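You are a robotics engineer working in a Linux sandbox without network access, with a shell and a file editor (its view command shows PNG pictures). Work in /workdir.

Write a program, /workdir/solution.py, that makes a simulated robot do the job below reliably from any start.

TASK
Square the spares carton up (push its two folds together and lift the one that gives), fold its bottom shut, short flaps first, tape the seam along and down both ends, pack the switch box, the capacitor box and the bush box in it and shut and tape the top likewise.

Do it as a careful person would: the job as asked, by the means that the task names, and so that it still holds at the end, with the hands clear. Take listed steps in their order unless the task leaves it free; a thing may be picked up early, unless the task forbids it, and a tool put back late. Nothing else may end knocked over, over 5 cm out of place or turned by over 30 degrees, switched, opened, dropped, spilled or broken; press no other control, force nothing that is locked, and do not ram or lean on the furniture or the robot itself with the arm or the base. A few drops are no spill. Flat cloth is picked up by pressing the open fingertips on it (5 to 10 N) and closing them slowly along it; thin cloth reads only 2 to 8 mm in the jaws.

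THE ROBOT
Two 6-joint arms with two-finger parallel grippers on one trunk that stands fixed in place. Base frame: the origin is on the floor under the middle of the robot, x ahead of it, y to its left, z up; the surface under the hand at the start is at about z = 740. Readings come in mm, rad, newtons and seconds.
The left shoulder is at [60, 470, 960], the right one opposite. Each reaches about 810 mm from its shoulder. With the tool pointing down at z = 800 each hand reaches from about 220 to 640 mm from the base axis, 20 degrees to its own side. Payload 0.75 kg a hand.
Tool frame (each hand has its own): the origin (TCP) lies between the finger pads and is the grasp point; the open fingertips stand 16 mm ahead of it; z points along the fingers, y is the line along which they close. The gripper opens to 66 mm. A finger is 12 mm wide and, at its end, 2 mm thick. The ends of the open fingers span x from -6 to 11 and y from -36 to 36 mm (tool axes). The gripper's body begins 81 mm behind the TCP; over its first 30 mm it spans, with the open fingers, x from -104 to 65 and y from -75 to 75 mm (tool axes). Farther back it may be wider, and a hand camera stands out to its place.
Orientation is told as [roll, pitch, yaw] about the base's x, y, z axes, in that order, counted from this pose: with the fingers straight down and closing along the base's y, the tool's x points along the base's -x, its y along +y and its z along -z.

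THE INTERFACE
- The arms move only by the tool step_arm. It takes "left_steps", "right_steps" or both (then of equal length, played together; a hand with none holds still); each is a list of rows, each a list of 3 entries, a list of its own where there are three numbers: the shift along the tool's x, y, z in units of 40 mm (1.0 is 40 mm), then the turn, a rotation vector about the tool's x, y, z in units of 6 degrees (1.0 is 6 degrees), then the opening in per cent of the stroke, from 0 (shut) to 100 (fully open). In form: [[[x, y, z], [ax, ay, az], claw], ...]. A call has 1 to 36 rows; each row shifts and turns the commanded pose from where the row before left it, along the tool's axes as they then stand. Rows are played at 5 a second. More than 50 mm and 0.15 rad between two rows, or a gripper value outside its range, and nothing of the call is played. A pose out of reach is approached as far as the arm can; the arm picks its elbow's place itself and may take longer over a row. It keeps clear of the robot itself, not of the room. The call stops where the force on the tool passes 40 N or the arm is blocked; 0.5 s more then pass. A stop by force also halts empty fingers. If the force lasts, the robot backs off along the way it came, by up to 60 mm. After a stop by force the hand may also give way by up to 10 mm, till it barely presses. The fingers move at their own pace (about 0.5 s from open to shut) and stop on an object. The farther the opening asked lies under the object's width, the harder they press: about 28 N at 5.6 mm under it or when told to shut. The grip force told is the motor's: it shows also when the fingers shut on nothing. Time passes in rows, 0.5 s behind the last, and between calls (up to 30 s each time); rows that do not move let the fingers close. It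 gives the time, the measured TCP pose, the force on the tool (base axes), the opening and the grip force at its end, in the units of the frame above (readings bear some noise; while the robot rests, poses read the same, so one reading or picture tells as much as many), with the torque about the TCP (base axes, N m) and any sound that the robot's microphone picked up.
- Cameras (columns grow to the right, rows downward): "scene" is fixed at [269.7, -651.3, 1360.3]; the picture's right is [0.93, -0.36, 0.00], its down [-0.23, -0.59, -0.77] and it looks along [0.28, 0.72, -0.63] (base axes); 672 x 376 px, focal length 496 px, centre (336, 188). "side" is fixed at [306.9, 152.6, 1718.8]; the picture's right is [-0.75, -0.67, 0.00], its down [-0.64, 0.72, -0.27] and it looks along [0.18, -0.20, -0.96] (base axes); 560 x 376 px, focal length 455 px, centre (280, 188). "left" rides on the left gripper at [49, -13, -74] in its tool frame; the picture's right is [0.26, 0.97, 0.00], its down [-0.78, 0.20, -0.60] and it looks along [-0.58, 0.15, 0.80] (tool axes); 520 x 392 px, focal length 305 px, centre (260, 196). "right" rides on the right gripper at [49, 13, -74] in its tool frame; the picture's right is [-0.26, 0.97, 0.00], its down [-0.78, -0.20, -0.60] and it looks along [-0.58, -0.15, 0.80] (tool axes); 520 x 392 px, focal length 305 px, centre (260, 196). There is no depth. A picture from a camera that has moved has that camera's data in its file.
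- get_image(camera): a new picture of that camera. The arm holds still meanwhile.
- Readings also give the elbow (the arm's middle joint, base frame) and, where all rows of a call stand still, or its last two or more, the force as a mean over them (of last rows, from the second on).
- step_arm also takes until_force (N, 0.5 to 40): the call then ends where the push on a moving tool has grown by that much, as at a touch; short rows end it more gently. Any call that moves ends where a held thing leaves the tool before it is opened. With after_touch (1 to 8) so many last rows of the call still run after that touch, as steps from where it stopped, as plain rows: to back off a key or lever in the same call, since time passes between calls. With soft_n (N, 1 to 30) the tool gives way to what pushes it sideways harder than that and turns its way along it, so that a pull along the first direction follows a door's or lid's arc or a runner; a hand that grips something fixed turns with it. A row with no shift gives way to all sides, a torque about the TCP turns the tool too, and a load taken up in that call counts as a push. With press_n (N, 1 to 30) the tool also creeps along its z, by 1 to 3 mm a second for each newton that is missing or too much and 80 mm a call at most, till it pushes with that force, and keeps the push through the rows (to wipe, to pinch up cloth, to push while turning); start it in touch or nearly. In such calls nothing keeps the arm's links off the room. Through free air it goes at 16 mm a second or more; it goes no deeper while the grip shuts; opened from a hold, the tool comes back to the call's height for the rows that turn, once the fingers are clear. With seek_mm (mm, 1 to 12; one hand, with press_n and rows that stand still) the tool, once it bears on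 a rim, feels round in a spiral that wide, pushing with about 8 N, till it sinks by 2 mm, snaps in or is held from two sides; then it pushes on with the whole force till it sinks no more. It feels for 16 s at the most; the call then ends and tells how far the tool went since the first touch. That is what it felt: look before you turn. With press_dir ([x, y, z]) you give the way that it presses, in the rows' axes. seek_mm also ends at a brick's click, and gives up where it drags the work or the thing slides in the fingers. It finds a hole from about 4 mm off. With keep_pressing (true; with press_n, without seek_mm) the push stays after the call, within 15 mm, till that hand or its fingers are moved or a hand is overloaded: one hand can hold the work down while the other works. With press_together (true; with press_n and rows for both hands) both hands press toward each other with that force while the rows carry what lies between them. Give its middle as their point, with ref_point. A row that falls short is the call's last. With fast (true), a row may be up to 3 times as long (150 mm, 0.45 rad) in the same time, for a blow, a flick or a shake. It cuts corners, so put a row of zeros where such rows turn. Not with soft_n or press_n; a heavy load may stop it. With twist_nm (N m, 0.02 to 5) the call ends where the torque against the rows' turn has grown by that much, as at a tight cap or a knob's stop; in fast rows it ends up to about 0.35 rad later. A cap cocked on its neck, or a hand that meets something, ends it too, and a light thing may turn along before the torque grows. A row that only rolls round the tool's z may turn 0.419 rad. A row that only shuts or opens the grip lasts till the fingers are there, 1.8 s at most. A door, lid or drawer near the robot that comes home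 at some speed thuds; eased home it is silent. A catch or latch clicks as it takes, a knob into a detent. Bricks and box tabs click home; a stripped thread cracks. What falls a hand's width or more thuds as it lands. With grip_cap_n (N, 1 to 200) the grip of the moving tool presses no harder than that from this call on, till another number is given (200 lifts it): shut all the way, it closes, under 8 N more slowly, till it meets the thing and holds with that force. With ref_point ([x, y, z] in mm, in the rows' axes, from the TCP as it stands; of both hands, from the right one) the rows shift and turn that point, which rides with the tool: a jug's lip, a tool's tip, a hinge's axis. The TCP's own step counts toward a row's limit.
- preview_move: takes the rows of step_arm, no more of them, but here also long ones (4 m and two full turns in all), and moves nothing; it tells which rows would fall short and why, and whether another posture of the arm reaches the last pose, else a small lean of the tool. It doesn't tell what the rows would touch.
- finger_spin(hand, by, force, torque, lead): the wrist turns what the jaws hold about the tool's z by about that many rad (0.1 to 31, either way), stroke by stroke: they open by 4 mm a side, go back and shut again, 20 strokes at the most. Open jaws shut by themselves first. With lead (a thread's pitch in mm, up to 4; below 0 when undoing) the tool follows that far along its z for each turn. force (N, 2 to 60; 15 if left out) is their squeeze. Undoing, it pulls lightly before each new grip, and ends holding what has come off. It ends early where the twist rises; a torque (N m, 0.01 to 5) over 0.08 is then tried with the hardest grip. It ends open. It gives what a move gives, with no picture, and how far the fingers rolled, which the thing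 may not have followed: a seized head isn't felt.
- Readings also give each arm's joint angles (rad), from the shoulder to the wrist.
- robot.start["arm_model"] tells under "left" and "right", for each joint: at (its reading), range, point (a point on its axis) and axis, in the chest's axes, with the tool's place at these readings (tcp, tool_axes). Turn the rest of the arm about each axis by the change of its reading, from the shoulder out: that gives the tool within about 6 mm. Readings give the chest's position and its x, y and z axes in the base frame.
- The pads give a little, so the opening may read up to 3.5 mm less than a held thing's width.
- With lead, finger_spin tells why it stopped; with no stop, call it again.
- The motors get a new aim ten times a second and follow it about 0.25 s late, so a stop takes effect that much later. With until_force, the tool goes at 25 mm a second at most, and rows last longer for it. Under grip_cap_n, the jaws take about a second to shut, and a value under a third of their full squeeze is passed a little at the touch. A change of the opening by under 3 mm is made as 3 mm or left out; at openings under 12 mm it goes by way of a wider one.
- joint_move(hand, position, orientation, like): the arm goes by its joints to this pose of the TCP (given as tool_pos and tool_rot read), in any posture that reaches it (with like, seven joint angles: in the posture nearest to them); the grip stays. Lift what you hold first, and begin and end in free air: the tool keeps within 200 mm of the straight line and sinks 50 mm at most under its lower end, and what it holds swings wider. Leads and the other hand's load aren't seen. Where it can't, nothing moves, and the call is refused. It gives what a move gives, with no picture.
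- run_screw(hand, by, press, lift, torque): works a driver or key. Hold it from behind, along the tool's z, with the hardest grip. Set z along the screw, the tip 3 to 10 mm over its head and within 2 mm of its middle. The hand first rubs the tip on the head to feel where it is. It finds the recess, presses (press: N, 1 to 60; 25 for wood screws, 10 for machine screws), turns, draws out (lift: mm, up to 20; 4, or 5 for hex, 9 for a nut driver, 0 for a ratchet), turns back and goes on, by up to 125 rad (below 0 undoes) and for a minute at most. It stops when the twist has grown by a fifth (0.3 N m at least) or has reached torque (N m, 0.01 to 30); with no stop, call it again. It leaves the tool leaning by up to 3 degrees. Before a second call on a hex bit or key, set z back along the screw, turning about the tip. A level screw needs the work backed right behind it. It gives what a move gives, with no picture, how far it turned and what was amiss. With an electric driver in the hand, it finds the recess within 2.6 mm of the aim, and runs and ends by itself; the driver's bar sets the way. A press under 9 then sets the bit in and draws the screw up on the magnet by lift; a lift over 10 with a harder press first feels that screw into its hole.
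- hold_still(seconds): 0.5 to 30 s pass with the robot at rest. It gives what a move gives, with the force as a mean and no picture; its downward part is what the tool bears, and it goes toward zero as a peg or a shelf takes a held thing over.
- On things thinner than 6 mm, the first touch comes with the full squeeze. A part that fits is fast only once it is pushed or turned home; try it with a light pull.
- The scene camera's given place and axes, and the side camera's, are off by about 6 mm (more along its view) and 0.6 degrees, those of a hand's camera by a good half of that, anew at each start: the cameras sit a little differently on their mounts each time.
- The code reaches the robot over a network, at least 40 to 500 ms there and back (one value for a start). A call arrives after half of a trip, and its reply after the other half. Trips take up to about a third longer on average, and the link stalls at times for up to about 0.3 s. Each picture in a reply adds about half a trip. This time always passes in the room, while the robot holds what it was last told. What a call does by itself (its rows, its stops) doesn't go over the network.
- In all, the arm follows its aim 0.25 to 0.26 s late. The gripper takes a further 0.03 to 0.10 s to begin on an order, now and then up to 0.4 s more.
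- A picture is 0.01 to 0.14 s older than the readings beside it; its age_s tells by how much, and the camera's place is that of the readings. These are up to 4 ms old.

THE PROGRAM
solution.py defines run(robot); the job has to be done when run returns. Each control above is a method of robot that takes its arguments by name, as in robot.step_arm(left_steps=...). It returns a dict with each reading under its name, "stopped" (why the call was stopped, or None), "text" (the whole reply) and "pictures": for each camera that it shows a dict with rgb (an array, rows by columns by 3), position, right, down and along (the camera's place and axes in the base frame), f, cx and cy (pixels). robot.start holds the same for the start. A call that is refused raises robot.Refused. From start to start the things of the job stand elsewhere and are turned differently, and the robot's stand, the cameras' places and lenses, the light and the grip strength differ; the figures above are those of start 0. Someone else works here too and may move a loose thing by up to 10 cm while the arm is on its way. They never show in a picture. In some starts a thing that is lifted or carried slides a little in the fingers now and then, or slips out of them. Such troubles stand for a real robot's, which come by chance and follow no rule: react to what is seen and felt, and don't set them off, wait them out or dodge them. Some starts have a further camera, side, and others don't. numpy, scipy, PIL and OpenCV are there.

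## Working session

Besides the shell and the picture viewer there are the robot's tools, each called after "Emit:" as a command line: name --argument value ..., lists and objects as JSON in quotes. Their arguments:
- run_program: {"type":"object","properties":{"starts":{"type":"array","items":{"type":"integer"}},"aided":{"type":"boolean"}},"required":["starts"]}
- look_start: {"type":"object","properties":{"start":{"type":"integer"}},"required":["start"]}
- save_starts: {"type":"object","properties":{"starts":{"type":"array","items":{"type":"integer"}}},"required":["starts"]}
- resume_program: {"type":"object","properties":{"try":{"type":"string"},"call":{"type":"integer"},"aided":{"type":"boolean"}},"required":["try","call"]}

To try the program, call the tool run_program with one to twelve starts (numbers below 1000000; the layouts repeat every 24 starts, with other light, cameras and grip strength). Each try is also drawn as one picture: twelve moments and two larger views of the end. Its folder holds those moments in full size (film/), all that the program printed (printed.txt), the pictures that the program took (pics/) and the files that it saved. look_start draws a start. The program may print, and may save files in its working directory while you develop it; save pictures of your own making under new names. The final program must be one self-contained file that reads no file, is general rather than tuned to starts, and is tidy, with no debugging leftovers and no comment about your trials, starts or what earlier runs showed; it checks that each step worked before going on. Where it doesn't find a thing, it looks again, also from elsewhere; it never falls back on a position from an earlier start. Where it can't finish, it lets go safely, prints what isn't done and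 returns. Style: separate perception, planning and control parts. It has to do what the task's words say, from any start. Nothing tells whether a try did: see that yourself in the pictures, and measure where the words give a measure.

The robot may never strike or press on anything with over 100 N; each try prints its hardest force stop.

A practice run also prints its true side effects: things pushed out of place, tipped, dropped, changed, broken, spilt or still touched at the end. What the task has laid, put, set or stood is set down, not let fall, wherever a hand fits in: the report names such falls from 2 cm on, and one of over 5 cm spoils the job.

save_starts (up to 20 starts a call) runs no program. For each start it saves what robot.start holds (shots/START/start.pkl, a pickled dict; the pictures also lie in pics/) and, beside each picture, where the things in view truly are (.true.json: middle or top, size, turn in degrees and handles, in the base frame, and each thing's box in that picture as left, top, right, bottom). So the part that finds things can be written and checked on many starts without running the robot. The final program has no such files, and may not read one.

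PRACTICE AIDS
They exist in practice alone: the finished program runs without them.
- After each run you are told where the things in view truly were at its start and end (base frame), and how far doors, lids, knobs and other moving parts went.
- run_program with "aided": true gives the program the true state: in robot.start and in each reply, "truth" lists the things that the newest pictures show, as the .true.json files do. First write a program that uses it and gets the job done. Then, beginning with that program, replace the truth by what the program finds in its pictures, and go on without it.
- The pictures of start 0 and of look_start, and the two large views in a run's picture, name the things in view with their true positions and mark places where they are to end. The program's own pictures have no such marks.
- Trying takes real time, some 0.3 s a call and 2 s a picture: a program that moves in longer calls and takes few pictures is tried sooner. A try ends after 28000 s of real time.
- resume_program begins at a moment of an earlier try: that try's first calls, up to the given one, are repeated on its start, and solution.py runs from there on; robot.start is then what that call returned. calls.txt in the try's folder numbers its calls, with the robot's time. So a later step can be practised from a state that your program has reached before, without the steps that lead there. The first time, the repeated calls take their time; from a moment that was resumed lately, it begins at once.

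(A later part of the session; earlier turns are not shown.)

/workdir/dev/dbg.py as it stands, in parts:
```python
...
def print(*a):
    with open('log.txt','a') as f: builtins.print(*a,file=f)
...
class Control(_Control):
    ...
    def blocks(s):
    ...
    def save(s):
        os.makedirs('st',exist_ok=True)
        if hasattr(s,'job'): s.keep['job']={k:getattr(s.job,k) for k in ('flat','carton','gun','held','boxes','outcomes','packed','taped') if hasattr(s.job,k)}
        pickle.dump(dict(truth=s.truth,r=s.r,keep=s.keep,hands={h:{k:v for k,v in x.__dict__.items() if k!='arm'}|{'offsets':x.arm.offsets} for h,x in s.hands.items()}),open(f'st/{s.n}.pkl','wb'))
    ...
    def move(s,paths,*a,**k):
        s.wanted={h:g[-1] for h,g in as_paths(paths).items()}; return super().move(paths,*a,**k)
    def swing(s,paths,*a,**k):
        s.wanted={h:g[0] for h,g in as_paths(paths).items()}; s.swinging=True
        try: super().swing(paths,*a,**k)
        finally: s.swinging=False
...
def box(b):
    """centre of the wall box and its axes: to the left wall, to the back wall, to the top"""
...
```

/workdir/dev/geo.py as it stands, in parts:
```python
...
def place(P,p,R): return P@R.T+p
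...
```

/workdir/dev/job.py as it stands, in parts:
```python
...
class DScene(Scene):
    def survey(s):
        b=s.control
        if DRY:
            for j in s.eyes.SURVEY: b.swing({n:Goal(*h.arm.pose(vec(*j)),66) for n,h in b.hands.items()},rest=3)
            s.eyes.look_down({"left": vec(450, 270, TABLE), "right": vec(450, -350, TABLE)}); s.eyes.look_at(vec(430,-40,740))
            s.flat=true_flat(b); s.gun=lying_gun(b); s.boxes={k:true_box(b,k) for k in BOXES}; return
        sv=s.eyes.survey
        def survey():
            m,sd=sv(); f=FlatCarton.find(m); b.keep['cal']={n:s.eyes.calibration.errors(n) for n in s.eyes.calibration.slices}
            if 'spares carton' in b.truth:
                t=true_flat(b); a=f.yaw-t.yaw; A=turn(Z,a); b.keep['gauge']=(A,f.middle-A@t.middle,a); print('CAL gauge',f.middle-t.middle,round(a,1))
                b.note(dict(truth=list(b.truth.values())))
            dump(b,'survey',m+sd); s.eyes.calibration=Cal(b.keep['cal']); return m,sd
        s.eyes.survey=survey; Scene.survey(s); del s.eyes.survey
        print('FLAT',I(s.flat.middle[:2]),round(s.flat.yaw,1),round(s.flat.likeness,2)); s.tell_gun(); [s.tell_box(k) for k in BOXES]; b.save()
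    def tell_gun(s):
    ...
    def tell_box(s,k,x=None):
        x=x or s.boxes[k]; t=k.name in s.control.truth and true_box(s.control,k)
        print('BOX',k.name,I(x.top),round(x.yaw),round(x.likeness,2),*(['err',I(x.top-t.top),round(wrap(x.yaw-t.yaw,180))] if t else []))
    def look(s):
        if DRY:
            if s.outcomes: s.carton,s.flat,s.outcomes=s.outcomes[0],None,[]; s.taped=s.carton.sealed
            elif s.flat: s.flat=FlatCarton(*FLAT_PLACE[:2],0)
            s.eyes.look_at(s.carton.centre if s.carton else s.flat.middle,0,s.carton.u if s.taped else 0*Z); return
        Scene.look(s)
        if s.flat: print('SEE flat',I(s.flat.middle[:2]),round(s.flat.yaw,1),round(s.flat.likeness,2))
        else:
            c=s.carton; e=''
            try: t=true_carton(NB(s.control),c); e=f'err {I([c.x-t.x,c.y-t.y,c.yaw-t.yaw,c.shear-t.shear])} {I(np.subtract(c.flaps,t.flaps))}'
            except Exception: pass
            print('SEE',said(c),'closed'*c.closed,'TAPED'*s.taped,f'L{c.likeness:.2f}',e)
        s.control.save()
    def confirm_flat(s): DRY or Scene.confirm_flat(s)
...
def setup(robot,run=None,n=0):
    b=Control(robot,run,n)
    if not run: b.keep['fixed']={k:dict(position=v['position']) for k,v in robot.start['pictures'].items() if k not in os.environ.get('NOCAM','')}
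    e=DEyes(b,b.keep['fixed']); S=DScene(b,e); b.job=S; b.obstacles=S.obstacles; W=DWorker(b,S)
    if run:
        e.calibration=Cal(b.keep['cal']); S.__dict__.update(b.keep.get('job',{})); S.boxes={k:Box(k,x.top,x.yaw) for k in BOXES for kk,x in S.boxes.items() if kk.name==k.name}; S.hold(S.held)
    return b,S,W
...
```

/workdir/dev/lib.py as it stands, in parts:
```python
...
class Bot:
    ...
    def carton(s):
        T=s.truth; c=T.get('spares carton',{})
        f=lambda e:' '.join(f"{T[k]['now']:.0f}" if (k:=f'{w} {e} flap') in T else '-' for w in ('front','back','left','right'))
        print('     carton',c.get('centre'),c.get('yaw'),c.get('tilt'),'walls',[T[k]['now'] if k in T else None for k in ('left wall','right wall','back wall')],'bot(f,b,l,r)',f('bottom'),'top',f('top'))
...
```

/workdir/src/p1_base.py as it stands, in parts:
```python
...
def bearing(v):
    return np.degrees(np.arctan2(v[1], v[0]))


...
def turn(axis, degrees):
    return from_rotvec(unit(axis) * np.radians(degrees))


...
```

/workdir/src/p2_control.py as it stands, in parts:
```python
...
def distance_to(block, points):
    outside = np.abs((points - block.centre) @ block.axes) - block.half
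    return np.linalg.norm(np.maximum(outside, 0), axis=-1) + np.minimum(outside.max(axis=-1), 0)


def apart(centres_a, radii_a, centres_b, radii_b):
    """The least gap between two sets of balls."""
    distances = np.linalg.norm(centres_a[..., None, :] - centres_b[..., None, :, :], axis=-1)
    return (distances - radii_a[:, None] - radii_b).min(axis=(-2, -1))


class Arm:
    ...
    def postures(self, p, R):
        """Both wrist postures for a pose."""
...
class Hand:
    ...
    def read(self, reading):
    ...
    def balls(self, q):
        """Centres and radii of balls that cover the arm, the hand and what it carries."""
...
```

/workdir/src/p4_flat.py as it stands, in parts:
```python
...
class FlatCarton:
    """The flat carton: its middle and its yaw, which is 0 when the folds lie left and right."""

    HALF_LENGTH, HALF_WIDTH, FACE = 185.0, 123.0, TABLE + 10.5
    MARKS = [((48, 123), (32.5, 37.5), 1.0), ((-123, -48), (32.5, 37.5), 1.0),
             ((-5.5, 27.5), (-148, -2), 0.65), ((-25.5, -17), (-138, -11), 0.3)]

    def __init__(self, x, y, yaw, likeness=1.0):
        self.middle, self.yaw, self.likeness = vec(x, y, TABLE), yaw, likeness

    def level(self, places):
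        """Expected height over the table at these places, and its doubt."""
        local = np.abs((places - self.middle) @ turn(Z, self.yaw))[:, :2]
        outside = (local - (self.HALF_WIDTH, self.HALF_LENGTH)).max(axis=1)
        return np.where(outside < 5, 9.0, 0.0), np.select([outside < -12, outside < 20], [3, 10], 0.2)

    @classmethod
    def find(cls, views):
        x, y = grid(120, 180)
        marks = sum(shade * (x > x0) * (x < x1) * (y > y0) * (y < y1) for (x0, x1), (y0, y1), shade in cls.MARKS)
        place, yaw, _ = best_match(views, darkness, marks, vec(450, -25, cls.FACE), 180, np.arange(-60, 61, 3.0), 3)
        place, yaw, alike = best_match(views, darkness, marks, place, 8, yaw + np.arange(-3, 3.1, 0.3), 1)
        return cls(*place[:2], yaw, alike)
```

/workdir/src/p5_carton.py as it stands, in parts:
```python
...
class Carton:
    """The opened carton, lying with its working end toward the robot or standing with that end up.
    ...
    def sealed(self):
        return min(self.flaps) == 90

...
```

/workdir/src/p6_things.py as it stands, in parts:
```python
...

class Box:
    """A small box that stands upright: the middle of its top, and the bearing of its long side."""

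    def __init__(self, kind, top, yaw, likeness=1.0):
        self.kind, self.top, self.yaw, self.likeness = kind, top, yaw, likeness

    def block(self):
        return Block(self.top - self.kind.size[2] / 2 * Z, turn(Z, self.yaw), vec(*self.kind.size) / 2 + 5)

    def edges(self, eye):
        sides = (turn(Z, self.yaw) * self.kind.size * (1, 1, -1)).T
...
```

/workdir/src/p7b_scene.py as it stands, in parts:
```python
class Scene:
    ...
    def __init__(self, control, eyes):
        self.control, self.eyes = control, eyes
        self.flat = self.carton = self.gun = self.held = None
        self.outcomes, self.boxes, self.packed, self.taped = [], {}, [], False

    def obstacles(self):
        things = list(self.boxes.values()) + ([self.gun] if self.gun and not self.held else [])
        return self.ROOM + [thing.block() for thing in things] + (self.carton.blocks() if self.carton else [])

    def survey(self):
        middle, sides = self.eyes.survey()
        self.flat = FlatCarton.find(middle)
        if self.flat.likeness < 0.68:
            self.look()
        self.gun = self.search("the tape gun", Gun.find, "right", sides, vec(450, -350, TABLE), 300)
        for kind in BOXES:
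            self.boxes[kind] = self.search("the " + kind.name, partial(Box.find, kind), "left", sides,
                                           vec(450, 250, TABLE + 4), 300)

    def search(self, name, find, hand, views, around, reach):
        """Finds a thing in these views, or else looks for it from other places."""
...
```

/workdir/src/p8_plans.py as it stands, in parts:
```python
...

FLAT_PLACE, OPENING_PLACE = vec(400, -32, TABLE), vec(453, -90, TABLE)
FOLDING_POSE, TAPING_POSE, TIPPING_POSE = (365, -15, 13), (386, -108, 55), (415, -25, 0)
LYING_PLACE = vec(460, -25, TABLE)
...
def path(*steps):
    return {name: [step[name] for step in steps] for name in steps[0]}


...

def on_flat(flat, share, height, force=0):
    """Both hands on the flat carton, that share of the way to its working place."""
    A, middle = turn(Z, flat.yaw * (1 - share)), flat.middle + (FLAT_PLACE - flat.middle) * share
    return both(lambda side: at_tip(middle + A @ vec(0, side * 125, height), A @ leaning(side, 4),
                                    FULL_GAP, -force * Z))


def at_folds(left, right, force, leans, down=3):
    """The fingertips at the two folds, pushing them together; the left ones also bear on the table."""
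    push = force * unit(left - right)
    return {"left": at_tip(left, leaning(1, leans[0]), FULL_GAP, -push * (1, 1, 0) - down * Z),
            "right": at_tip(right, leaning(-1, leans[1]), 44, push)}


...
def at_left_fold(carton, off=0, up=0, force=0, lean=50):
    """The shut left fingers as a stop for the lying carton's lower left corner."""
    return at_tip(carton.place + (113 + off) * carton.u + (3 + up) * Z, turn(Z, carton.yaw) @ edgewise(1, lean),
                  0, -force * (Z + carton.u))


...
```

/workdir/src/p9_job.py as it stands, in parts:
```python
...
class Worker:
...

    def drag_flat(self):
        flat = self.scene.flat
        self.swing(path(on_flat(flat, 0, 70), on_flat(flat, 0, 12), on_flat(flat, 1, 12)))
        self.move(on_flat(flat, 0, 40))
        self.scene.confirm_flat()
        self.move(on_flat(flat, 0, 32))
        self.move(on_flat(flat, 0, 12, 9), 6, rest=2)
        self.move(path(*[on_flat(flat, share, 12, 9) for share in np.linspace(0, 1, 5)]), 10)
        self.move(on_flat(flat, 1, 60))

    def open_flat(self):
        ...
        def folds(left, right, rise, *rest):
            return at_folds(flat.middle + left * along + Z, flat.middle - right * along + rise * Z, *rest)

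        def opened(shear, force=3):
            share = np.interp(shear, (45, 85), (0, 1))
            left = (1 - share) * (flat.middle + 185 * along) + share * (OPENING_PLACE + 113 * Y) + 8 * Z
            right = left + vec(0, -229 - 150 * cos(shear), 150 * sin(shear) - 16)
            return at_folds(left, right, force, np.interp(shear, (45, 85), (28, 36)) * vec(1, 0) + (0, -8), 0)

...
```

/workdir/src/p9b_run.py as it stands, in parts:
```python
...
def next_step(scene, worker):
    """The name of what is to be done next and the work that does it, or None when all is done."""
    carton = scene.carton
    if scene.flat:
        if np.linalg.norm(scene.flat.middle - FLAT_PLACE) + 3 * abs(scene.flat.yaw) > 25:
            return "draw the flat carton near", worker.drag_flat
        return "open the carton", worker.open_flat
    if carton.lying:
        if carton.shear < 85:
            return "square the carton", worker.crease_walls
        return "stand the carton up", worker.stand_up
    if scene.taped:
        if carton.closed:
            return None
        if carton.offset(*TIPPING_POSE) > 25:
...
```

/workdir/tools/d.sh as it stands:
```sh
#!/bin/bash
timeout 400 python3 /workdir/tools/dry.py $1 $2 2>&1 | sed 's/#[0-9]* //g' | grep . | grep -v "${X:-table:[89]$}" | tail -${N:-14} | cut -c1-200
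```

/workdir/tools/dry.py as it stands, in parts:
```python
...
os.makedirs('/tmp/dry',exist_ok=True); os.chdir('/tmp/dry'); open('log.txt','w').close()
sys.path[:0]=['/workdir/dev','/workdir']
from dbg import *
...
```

```bash
cd /workdir; grep -h 'SEE flat' runs/072_*/log.txt | head; python3 - <<'E'
def sub(p,*prs):
    s=open(p).read()
    for a,b in zip(prs[::2],prs[1::2]):
        assert a in s,(p,a); s=s.replace(a,b)
    open(p,'w').write(s)
open('/workdir/dev/ed.py','w').write('''def sub(p,*prs):
    p=p if '/' in p else [f for f in __import__('glob').glob('/workdir/src/*.py') if f.split('/')[-1].startswith(p+'_')][0]
    s=open(p).read()
    for a,b in zip(prs[::2],prs[1::2]):
        assert a in s,(p,a); s=s.replace(a,b)
    open(p,'w').write(s)
''')
import sys; sys.path.insert(0,'/workdir/dev')
from ed import sub
sub('p7b','''        self.flat = self.carton = self.gun = self.held = None
''','''        self.flat = self.carton = self.gun = self.held = self.tray = None
''','''        things = list(self.boxes.values()) + ([self.gun] if self.gun and not self.held else [])
        return self.ROOM + [thing.block() for thing in things] + (self.carton.blocks() if self.carton else [])
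''','''        things = filter(None, (*self.boxes.values(), self.tray, not self.held and self.gun))
        return self.ROOM + [thing.block() for thing in things] + (self.carton.blocks() if self.carton else [])

    def clearance(self, goals):
        """The least gap between the hands at these goals and the things beside the carton."""
        gun, gaps = (self.gun.at(np.array([centre for centre, _ in Gun.BALLS])), vec(*[r for _, r in Gun.BALLS])), []
        for name, goal in goals.items():
            hand = self.control.hands[name]
            centres, radii = hand.balls(hand.arm.postures(goal.p, goal.R)[0])
            gaps += [(distance_to(thing.block(), centres) - radii).min() for thing in (self.tray, *self.boxes.values())]
            gaps.append(apart(centres, radii, *gun))
        return min(gaps)
''','''                                           vec(450, 250, TABLE + 4), 300)
''','''                                           vec(450, 250, TABLE + 4), 300)
        self.tray = Box.tray_under(self.boxes.values())
''')
sub('p6','''    def block(self):
        return Block(self.top - self.kind.size[2] / 2 * Z, turn(Z, self.yaw), vec(*self.kind.size) / 2 + 5)
''','''    @classmethod
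    def tray_under(cls, boxes):
        places = np.array([box.top[:2] for box in boxes])
        row = np.linalg.svd(places - places.mean(axis=0))[2][0]
        return cls(TRAY, vec(*places.mean(axis=0), TABLE + TRAY.size[2]), bearing(row))

    def block(self):
        return Block(self.top - self.kind.size[2] / 2 * Z, turn(Z, self.yaw), vec(*self.kind.size) / 2 + 3)
''','''

class Box:''','''TRAY = Kind("tray", (270, 130, 12), None, None)


class Box:''')
sub('p8','''FLAT_PLACE, OPENING_PLACE = vec(400, -32, TABLE), vec(453, -90, TABLE)
''','','''def on_flat(flat, share, height, force=0):
    """Both hands on the flat carton, that share of the way to its working place."""
    A, middle = turn(Z, flat.yaw * (1 - share)), flat.middle + (FLAT_PLACE - flat.middle) * share
''','''def flat_place(scene):
    """Where the flat carton leaves room for the fingers at both folds."""
    def merit(place):
        room = scene.clearance(at_folds(place + 198 * Y, place - 198 * Y, 0, (16, 12)))
        return min(room, 14) - 0.04 * np.linalg.norm(place[:2] - (400, -32))

    return max((vec(x, y, TABLE) for x in (376, 388, 400, 412) for y in range(-80, -7, 8)), key=merit)


def opening_place(scene):
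    """Where the carton is to lie once it is opened: as far from the tape gun as leaves room for the left hand."""
    def merit(place):
        room = scene.clearance({"left": at_left_fold(Carton(*place[:2], 0, True, False), 12)})
        return min(room, 12) + 0.05 * place[1]

    return max((vec(453, y, TABLE) for y in range(-105, -39, 5)), key=merit)


def on_flat(flat, place, share, height, force=0):
    """Both hands on the flat carton, that share of the way to a place."""
    A, middle = turn(Z, flat.yaw * (1 - share)), flat.middle + (place - flat.middle) * share
''')
sub('p9','''    def drag_flat(self):
        flat = self.scene.flat
        self.swing(path(on_flat(flat, 0, 70), on_flat(flat, 0, 12), on_flat(flat, 1, 12)))
        self.move(on_flat(flat, 0, 40))
        self.scene.confirm_flat()
        self.move(on_flat(flat, 0, 32))
        self.move(on_flat(flat, 0, 12, 9), 6, rest=2)
        self.move(path(*[on_flat(flat, share, 12, 9) for share in np.linspace(0, 1, 5)]), 10)
        self.move(on_flat(flat, 1, 60))
''','''    def drag_flat(self, place):
        hands = partial(on_flat, self.scene.flat, place)
        self.swing(path(hands(0, 70), hands(0, 12), hands(1, 12)))
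        self.move(hands(0, 40))
        self.scene.confirm_flat()
        self.move(hands(0, 32))
        self.move(hands(0, 12, 9), 6, rest=2)
        self.move(path(*[hands(share, 12, 9) for share in np.linspace(0, 1, 5)]), 10)
        self.move(hands(1, 60))
''','OPENING_PLACE','place','''        flat = self.scene.flat
        along''','''        flat, place = self.scene.flat, opening_place(self.scene)
        along''')
sub('p9b','''        if np.linalg.norm(scene.flat.middle - FLAT_PLACE) + 3 * abs(scene.flat.yaw) > 25:
            return "draw the flat carton near", worker.drag_flat
''','''        place = flat_place(scene)
        if np.linalg.norm(scene.flat.middle - place) + 3 * abs(scene.flat.yaw) > 18:
            return "draw the flat carton near", partial(worker.drag_flat, place)
''')
sub('p5','return min(self.flaps) == 90','return bool(min(self.flaps) == 90)')
sub('/workdir/dev/job.py','FlatCarton(*FLAT_PLACE[:2],0)','FlatCarton(*flat_place(s)[:2],0)',"for k in BOXES}; return","for k in BOXES}; s.tray=Box.tray_under(s.boxes.values()); print('PLACES',flat_place(s),opening_place(s)); return",
"[s.tell_box(k) for k in BOXES]; b.save()","[s.tell_box(k) for k in BOXES]; b.save(); print('PLACES',flat_place(s),opening_place(s))","'closed'*c.closed,'TAPED'*s.taped","'closed'*bool(c.closed),'TAPED'*bool(s.taped)")
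sub('/workdir/dev/dbg.py',"'packed','taped')","'packed','taped','tray')")
E
cat > /tmp/t3.py <<'E'
import sys; sys.path.insert(0,'/workdir/dev')
import os; os.chdir('/tmp')
from job import *
import builtins
P=builtins.print
for s in (9,6,7,19,1,11):
    b,S,W=setup(None,f'072_start{s}',31); S.tray=Box.tray_under(S.boxes.values())
    f,o=flat_place(S),opening_place(S)
    P(s,f,round(S.clearance(at_folds(f + 198 * Y, f - 198 * Y, 0, (16, 12)))),o,round(S.clearance({"left": at_left_fold(Carton(*o[:2], 0, True, False), 12)})),'roll',S.gun.at(Gun.ROLL),'tray',S.tray.top,S.tray.yaw)
E
python3 /tmp/t3.py; grep -h 'span\|^#5[0-9]' runs/072_start{6,1,7,19}/log.txt | cut -c1-150
```

```text
SEE flat [402 -37] 1.2 0.86
SEE flat [406 -39] 0.3 0.89
SEE flat [404 -29] 2.1 0.89
SEE flat [402 -29] 0.9 0.88
SEE flat [402 -30] 0.9 0.88
SEE flat [404 -31] 0.9 0.87
SEE flat [406 -32] 0.9 0.89
SEE flat [398 -27] -0.9 0.88
SEE flat [406 -29] -0.0 0.89
SEE flat [402 -38] 0.6 0.83
9 [400. -32. 740.] 21 [453. -70. 740.] 15 roll [ 496.7 -353.   769. ] tray [465.3 280.7 752. ] 167.8157605887444
6 [376. -24. 740.] 0 [453. -95. 740.] 16 roll [ 473.3 -286.7  769. ] tray [480.1 261.4 752. ] -172.75770195832297
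7 [400. -32. 740.] 19 [453. -75. 740.] 15 roll [ 471.7 -333.2  769. ] tray [452.4 279.  752. ] 168.25159141851728
19 [400. -32. 740.] 18 [453. -60. 740.] 14 roll [ 461.7 -371.7  769. ] tray [447.4 290.2 752. ] -176.68282144426675
1 [376. -40. 740.] -4 [453. -75. 740.] 12 roll [ 472.1 -296.5  769. ] tray [438.7 273.8 752. ] -162.13965461217816
11 [376. -64. 740.] 10 [ 453. -105.  740.] 6 roll [ 497.2 -321.5  769. ] tray [423.5 233.2 752. ] -175.78460012492735
#52 76s |l [405 174 758] e[-1 1 2] F[-1 3 9] |r [407 -225 760] e[1 4 2] F[-2 3 5] || [405 -40 732] y0 w[100 0 1] a2 B[- 0 0 0] T[- 0 0 0]
#53 79s |l [406 166 755] e[0 3 -1] F[-2 9 2] |r [405 -216 756] e[-1 3 -2] F[-1 -8 0] || [405 -26 746] y10 w[90 6 43] a2 B[- 0 0 0] T[0 - 0 0]
#54 82s |l [406 166 755] e[0 0 0] F[0 10 3] |r [404 -215 792] e[-2 0 -2] F[-3 -12 2] || [404 -39 752] y-0 w[100 -1 0] a2 B[- 0 0 0] T[- 0 0 0]
span 373
#55 84s |l [406 165 755] e[0 -1 0] F[1 18 6] |r [404 -212 793] e[-2 3 -1] F[-2 -21 4] || [404 -36 755] y-0 w[100 -1 0] a16 B[- 0 0 0] T[- 0 0 0]
#56 86s |l [405 163 755] e[-1 -3 0] F[3 13 2] |r [403 -200 829] e[-3 9 1] F[0 -13 3] || [402 -30 777] y-0 w[100 -1 0] a32 B[- 0 0 0] T[- 0 0 0]
span 361
#57 91s |l [461 46 757] e[8 14 -4] F[-5 12 0] |r [459 -209 902] e[6 -5 4] F[-5 -8 7] || [459 -86 822] y-0 w[100 -1 0] a85 B[0 0 0 0] T[0 0 0 0]
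#59 99s |r [455 -327 932] e[2 -1 -4] F[0 -1 -3] |l [451 68 848] e[-2 1 -3] F[3 -1 -2] || [454 -135 795] y3 w[100 4 3] a44 B[- 0 0 0] T[0 0 0 0]
#52 99s |l [397 166 755] e[0 2 -1] F[-1 2 6] |r [407 -232 759] e[1 6 1] F[-1 1 7] || [402 -48 732] y1 w[100 2 0] a2 B[- 0 0 0] T[- 0 0 0]
#53 101s |l [400 159 756] e[2 4 0] F[-2 11 5] |r [405 -225 755] e[-1 2 -2] F[0 -9 3] || [403 -44 733] y0 w[100 1 0] a2 B[- 0 0 0] T[- 0 0 0]
#54 105s |l [400 161 756] e[2 3 1] F[1 14 12] |r [404 -223 789] e[-2 0 -5] F[-4 -13 1] || [402 -45 751] y0 w[100 0 0] a2 B[- 0 0 0] T[- 0 0 0]
span 376
#55 107s |l [400 161 756] e[2 3 1] F[1 20 8] |r [404 -220 791] e[-2 3 -3] F[-2 -21 2] || [402 -42 754] y0 w[100 0 0] a16 B[- 0 0 0] T[- 0 0 0]
#56 109s |l [400 158 757] e[2 0 2] F[1 16 5] |r [401 -208 827] e[-4 9 -1] F[0 -14 3] || [401 -36 776] y0 w[100 0 1] a31 B[- 0 0 0] T[- 0 0 0]
span 364
#57 115s |l [459 47 756] e[6 15 -5] F[-6 14 0] |r [459 -212 901] e[6 -8 3] F[-5 -10 8] || [459 -87 821] y-1 w[100 -1 0] a84 B[1 0 0 0] T[0 0 0 0]
#59 124s |r [455 -326 931] e[2 0 -5] F[0 -1 -2] |l [451 68 848] e[-2 0 -3] F[3 -2 -2] || [455 -141 791] y-1 w[100 0 -4] a41 B[1 0 0 0] T[- 0 0 0]
#52 88s |l [402 166 756] e[2 3 0] F[1 2 4] |r [406 -238 756] e[2 0 -2] F[0 1 3] || [402 -50 732] y1 w[100 1 0] a2 B[- 0 0 0] T[- 0 0 0]
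#53 90s |l [400 153 755] e[0 -1 -1] F[1 8 2] |r [406 -230 756] e[2 -1 -1] F[-2 -10 5] || [402 -40 746] y1 w[100 1 0] a2 B[- - 0 0] T[0 0 0 0]
#54 94s |l [401 156 756] e[1 -1 1] F[1 10 7] |r [404 -225 791] e[0 -1 -3] F[-2 -13 2] || [401 -49 751] y0 w[100 1 0] a2 B[- 0 0 0] T[- 0 -0 0]
span 374
#55 96s |l [402 155 756] e[2 -1 1] F[2 17 7] |r [403 -222 792] e[-1 2 -2] F[-1 -21 3] || [400 -46 754] y0 w[100 0 0] a16 B[- 0 0 0] T[- 0 -0 0]
#56 98s |l [400 154 756] e[0 -3 2] F[2 12 0] |r [400 -210 828] e[-4 8 0] F[-1 -12 2] || [399 -35 780] y3 w[100 3 6] a31 B[- 0 0 0] T[0 0 -0 0]
span 361
#57 103s |l [460 47 756] e[7 14 -5] F[-5 12 0] |r [460 -211 902] e[7 -7 5] F[-5 -9 9] || [457 -86 821] y-0 w[100 0 0] a84 B[0 0 0 0] T[0 0 -0 0]
#59 112s |r [454 -327 931] e[1 -1 -5] F[1 -1 -2] |l [452 68 848] e[-1 1 -3] F[5 -3 -1] || [454 -151 783] y3 w[100 4 5] a34 B[- 0 0 0] T[0 0 -0 0]
#52 77s |l [399 176 754] e[-2 2 -2] F[0 0 1] |r [395 -226 754] e[0 1 -3] F[-1 0 2] || [397 -32 739] y-7 w[98 -5 -20] a2 B[0 0 0 -0] T[- 0 0 0]
#53 80s |l [398 166 755] e[-2 1 -1] F[-2 12 2] |r [396 -216 755] e[1 2 -2] F[0 -10 1] || [401 -20 753] y6 w[98 3 20] a2 B[0 0 0 -0] T[0 - 0 0]
#54 83s |l [399 167 755] e[-2 -1 0] F[1 11 3] |r [396 -213 792] e[0 0 -2] F[-4 -14 2] || [401 -30 759] y-6 w[98 -5 -20] a2 B[0 0 0 0] T[- 0 0 0]
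span 373
#55 84s |l [399 167 755] e[-2 0 0] F[1 18 6] |r [394 -210 792] e[-1 3 -2] F[-2 -19 3] || [401 -27 761] y-4 w[99 -3 -11] a17 B[0 0 0 0] T[- 0 0 0]
#56 87s |l [399 165 755] e[-2 -3 0] F[3 14 5] |r [392 -196 830] e[-3 10 2] F[1 -12 2] || [400 -21 782] y-3 w[100 -3 -5] a32 B[0 0 0 0] T[- 0 0 0]
span 360
#57 92s |l [462 45 760] e[9 13 -1] F[-3 12 0] |r [458 -210 900] e[5 -6 2] F[-4 -8 5] || [465 -87 823] y-0 w[100 -1 0] a85 B[0 0 0 0] T[0 0 0 0]
#59 100s |r [454 -324 933] e[1 2 -3] F[0 0 -2] |l [450 69 845] e[-3 2 -6] F[2 -1 -2] || [459 -152 783] y-1 w[100 -1 -5] a34 B[0 0 0 0] T[- 0 0 0]
```

```bash
cd /workdir; python3 - <<'E'
import sys; sys.path.insert(0,'/workdir/dev')
from ed import sub
sub('p2','''    def balls(self, q):''','''    def balls(self, q, gap=None):''','''        fingers = [(0, s * (self.gap / 2 + 0.6 * r), z, r) for s in (1, -1) for z, r in ((8, 8), (-20, 14), (-55, 22))]''','''        half = (self.gap if gap is None else gap) / 2
        fingers = [(0, s * (half + 0.6 * r), z, r) for s in (1, -1) for z, r in ((8, 8), (-20, 14), (-55, 22))]''')
sub('p7b','goal.R)[0])','goal.R)[0], goal.gap)')
E
python3 /tmp/t3.py;  X='table:[89]$\|flap[23]$\|gun.table' N=70 timeout 500 tools/d.sh 11 0 | head -24 | cut -c1-170
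```

```text
9 [400. -32. 740.] 21 [453. -70. 740.] 15 roll [ 496.7 -353.   769. ] tray [465.3 280.7 752. ] 167.8157605887444
6 [376. -32. 740.] 3 [453. -95. 740.] 16 roll [ 473.3 -286.7  769. ] tray [480.1 261.4 752. ] -172.75770195832297
7 [400. -32. 740.] 20 [453. -75. 740.] 15 roll [ 471.7 -333.2  769. ] tray [452.4 279.  752. ] 168.25159141851728
19 [400. -32. 740.] 18 [453. -60. 740.] 14 roll [ 461.7 -371.7  769. ] tray [447.4 290.2 752. ] -176.68282144426675
1 [376. -40. 740.] 1 [453. -75. 740.] 12 roll [ 472.1 -296.5  769. ] tray [438.7 273.8 752. ] -162.13965461217816
11 [388. -64. 740.] 11 [ 453. -105.  740.] 6 roll [ 497.2 -321.5  769. ] tray [423.5 233.2 752. ] -175.78460012492735
FAILED Traceback (most recent call last):
  File "/workdir/dev/job.py", line 86, in go
  File "/workdir/dev/job.py", line 22, in survey
  File "/workdir/dev/aid.py", line 23, in lying_gun
KeyError: 'red tape gun'
took 38
```

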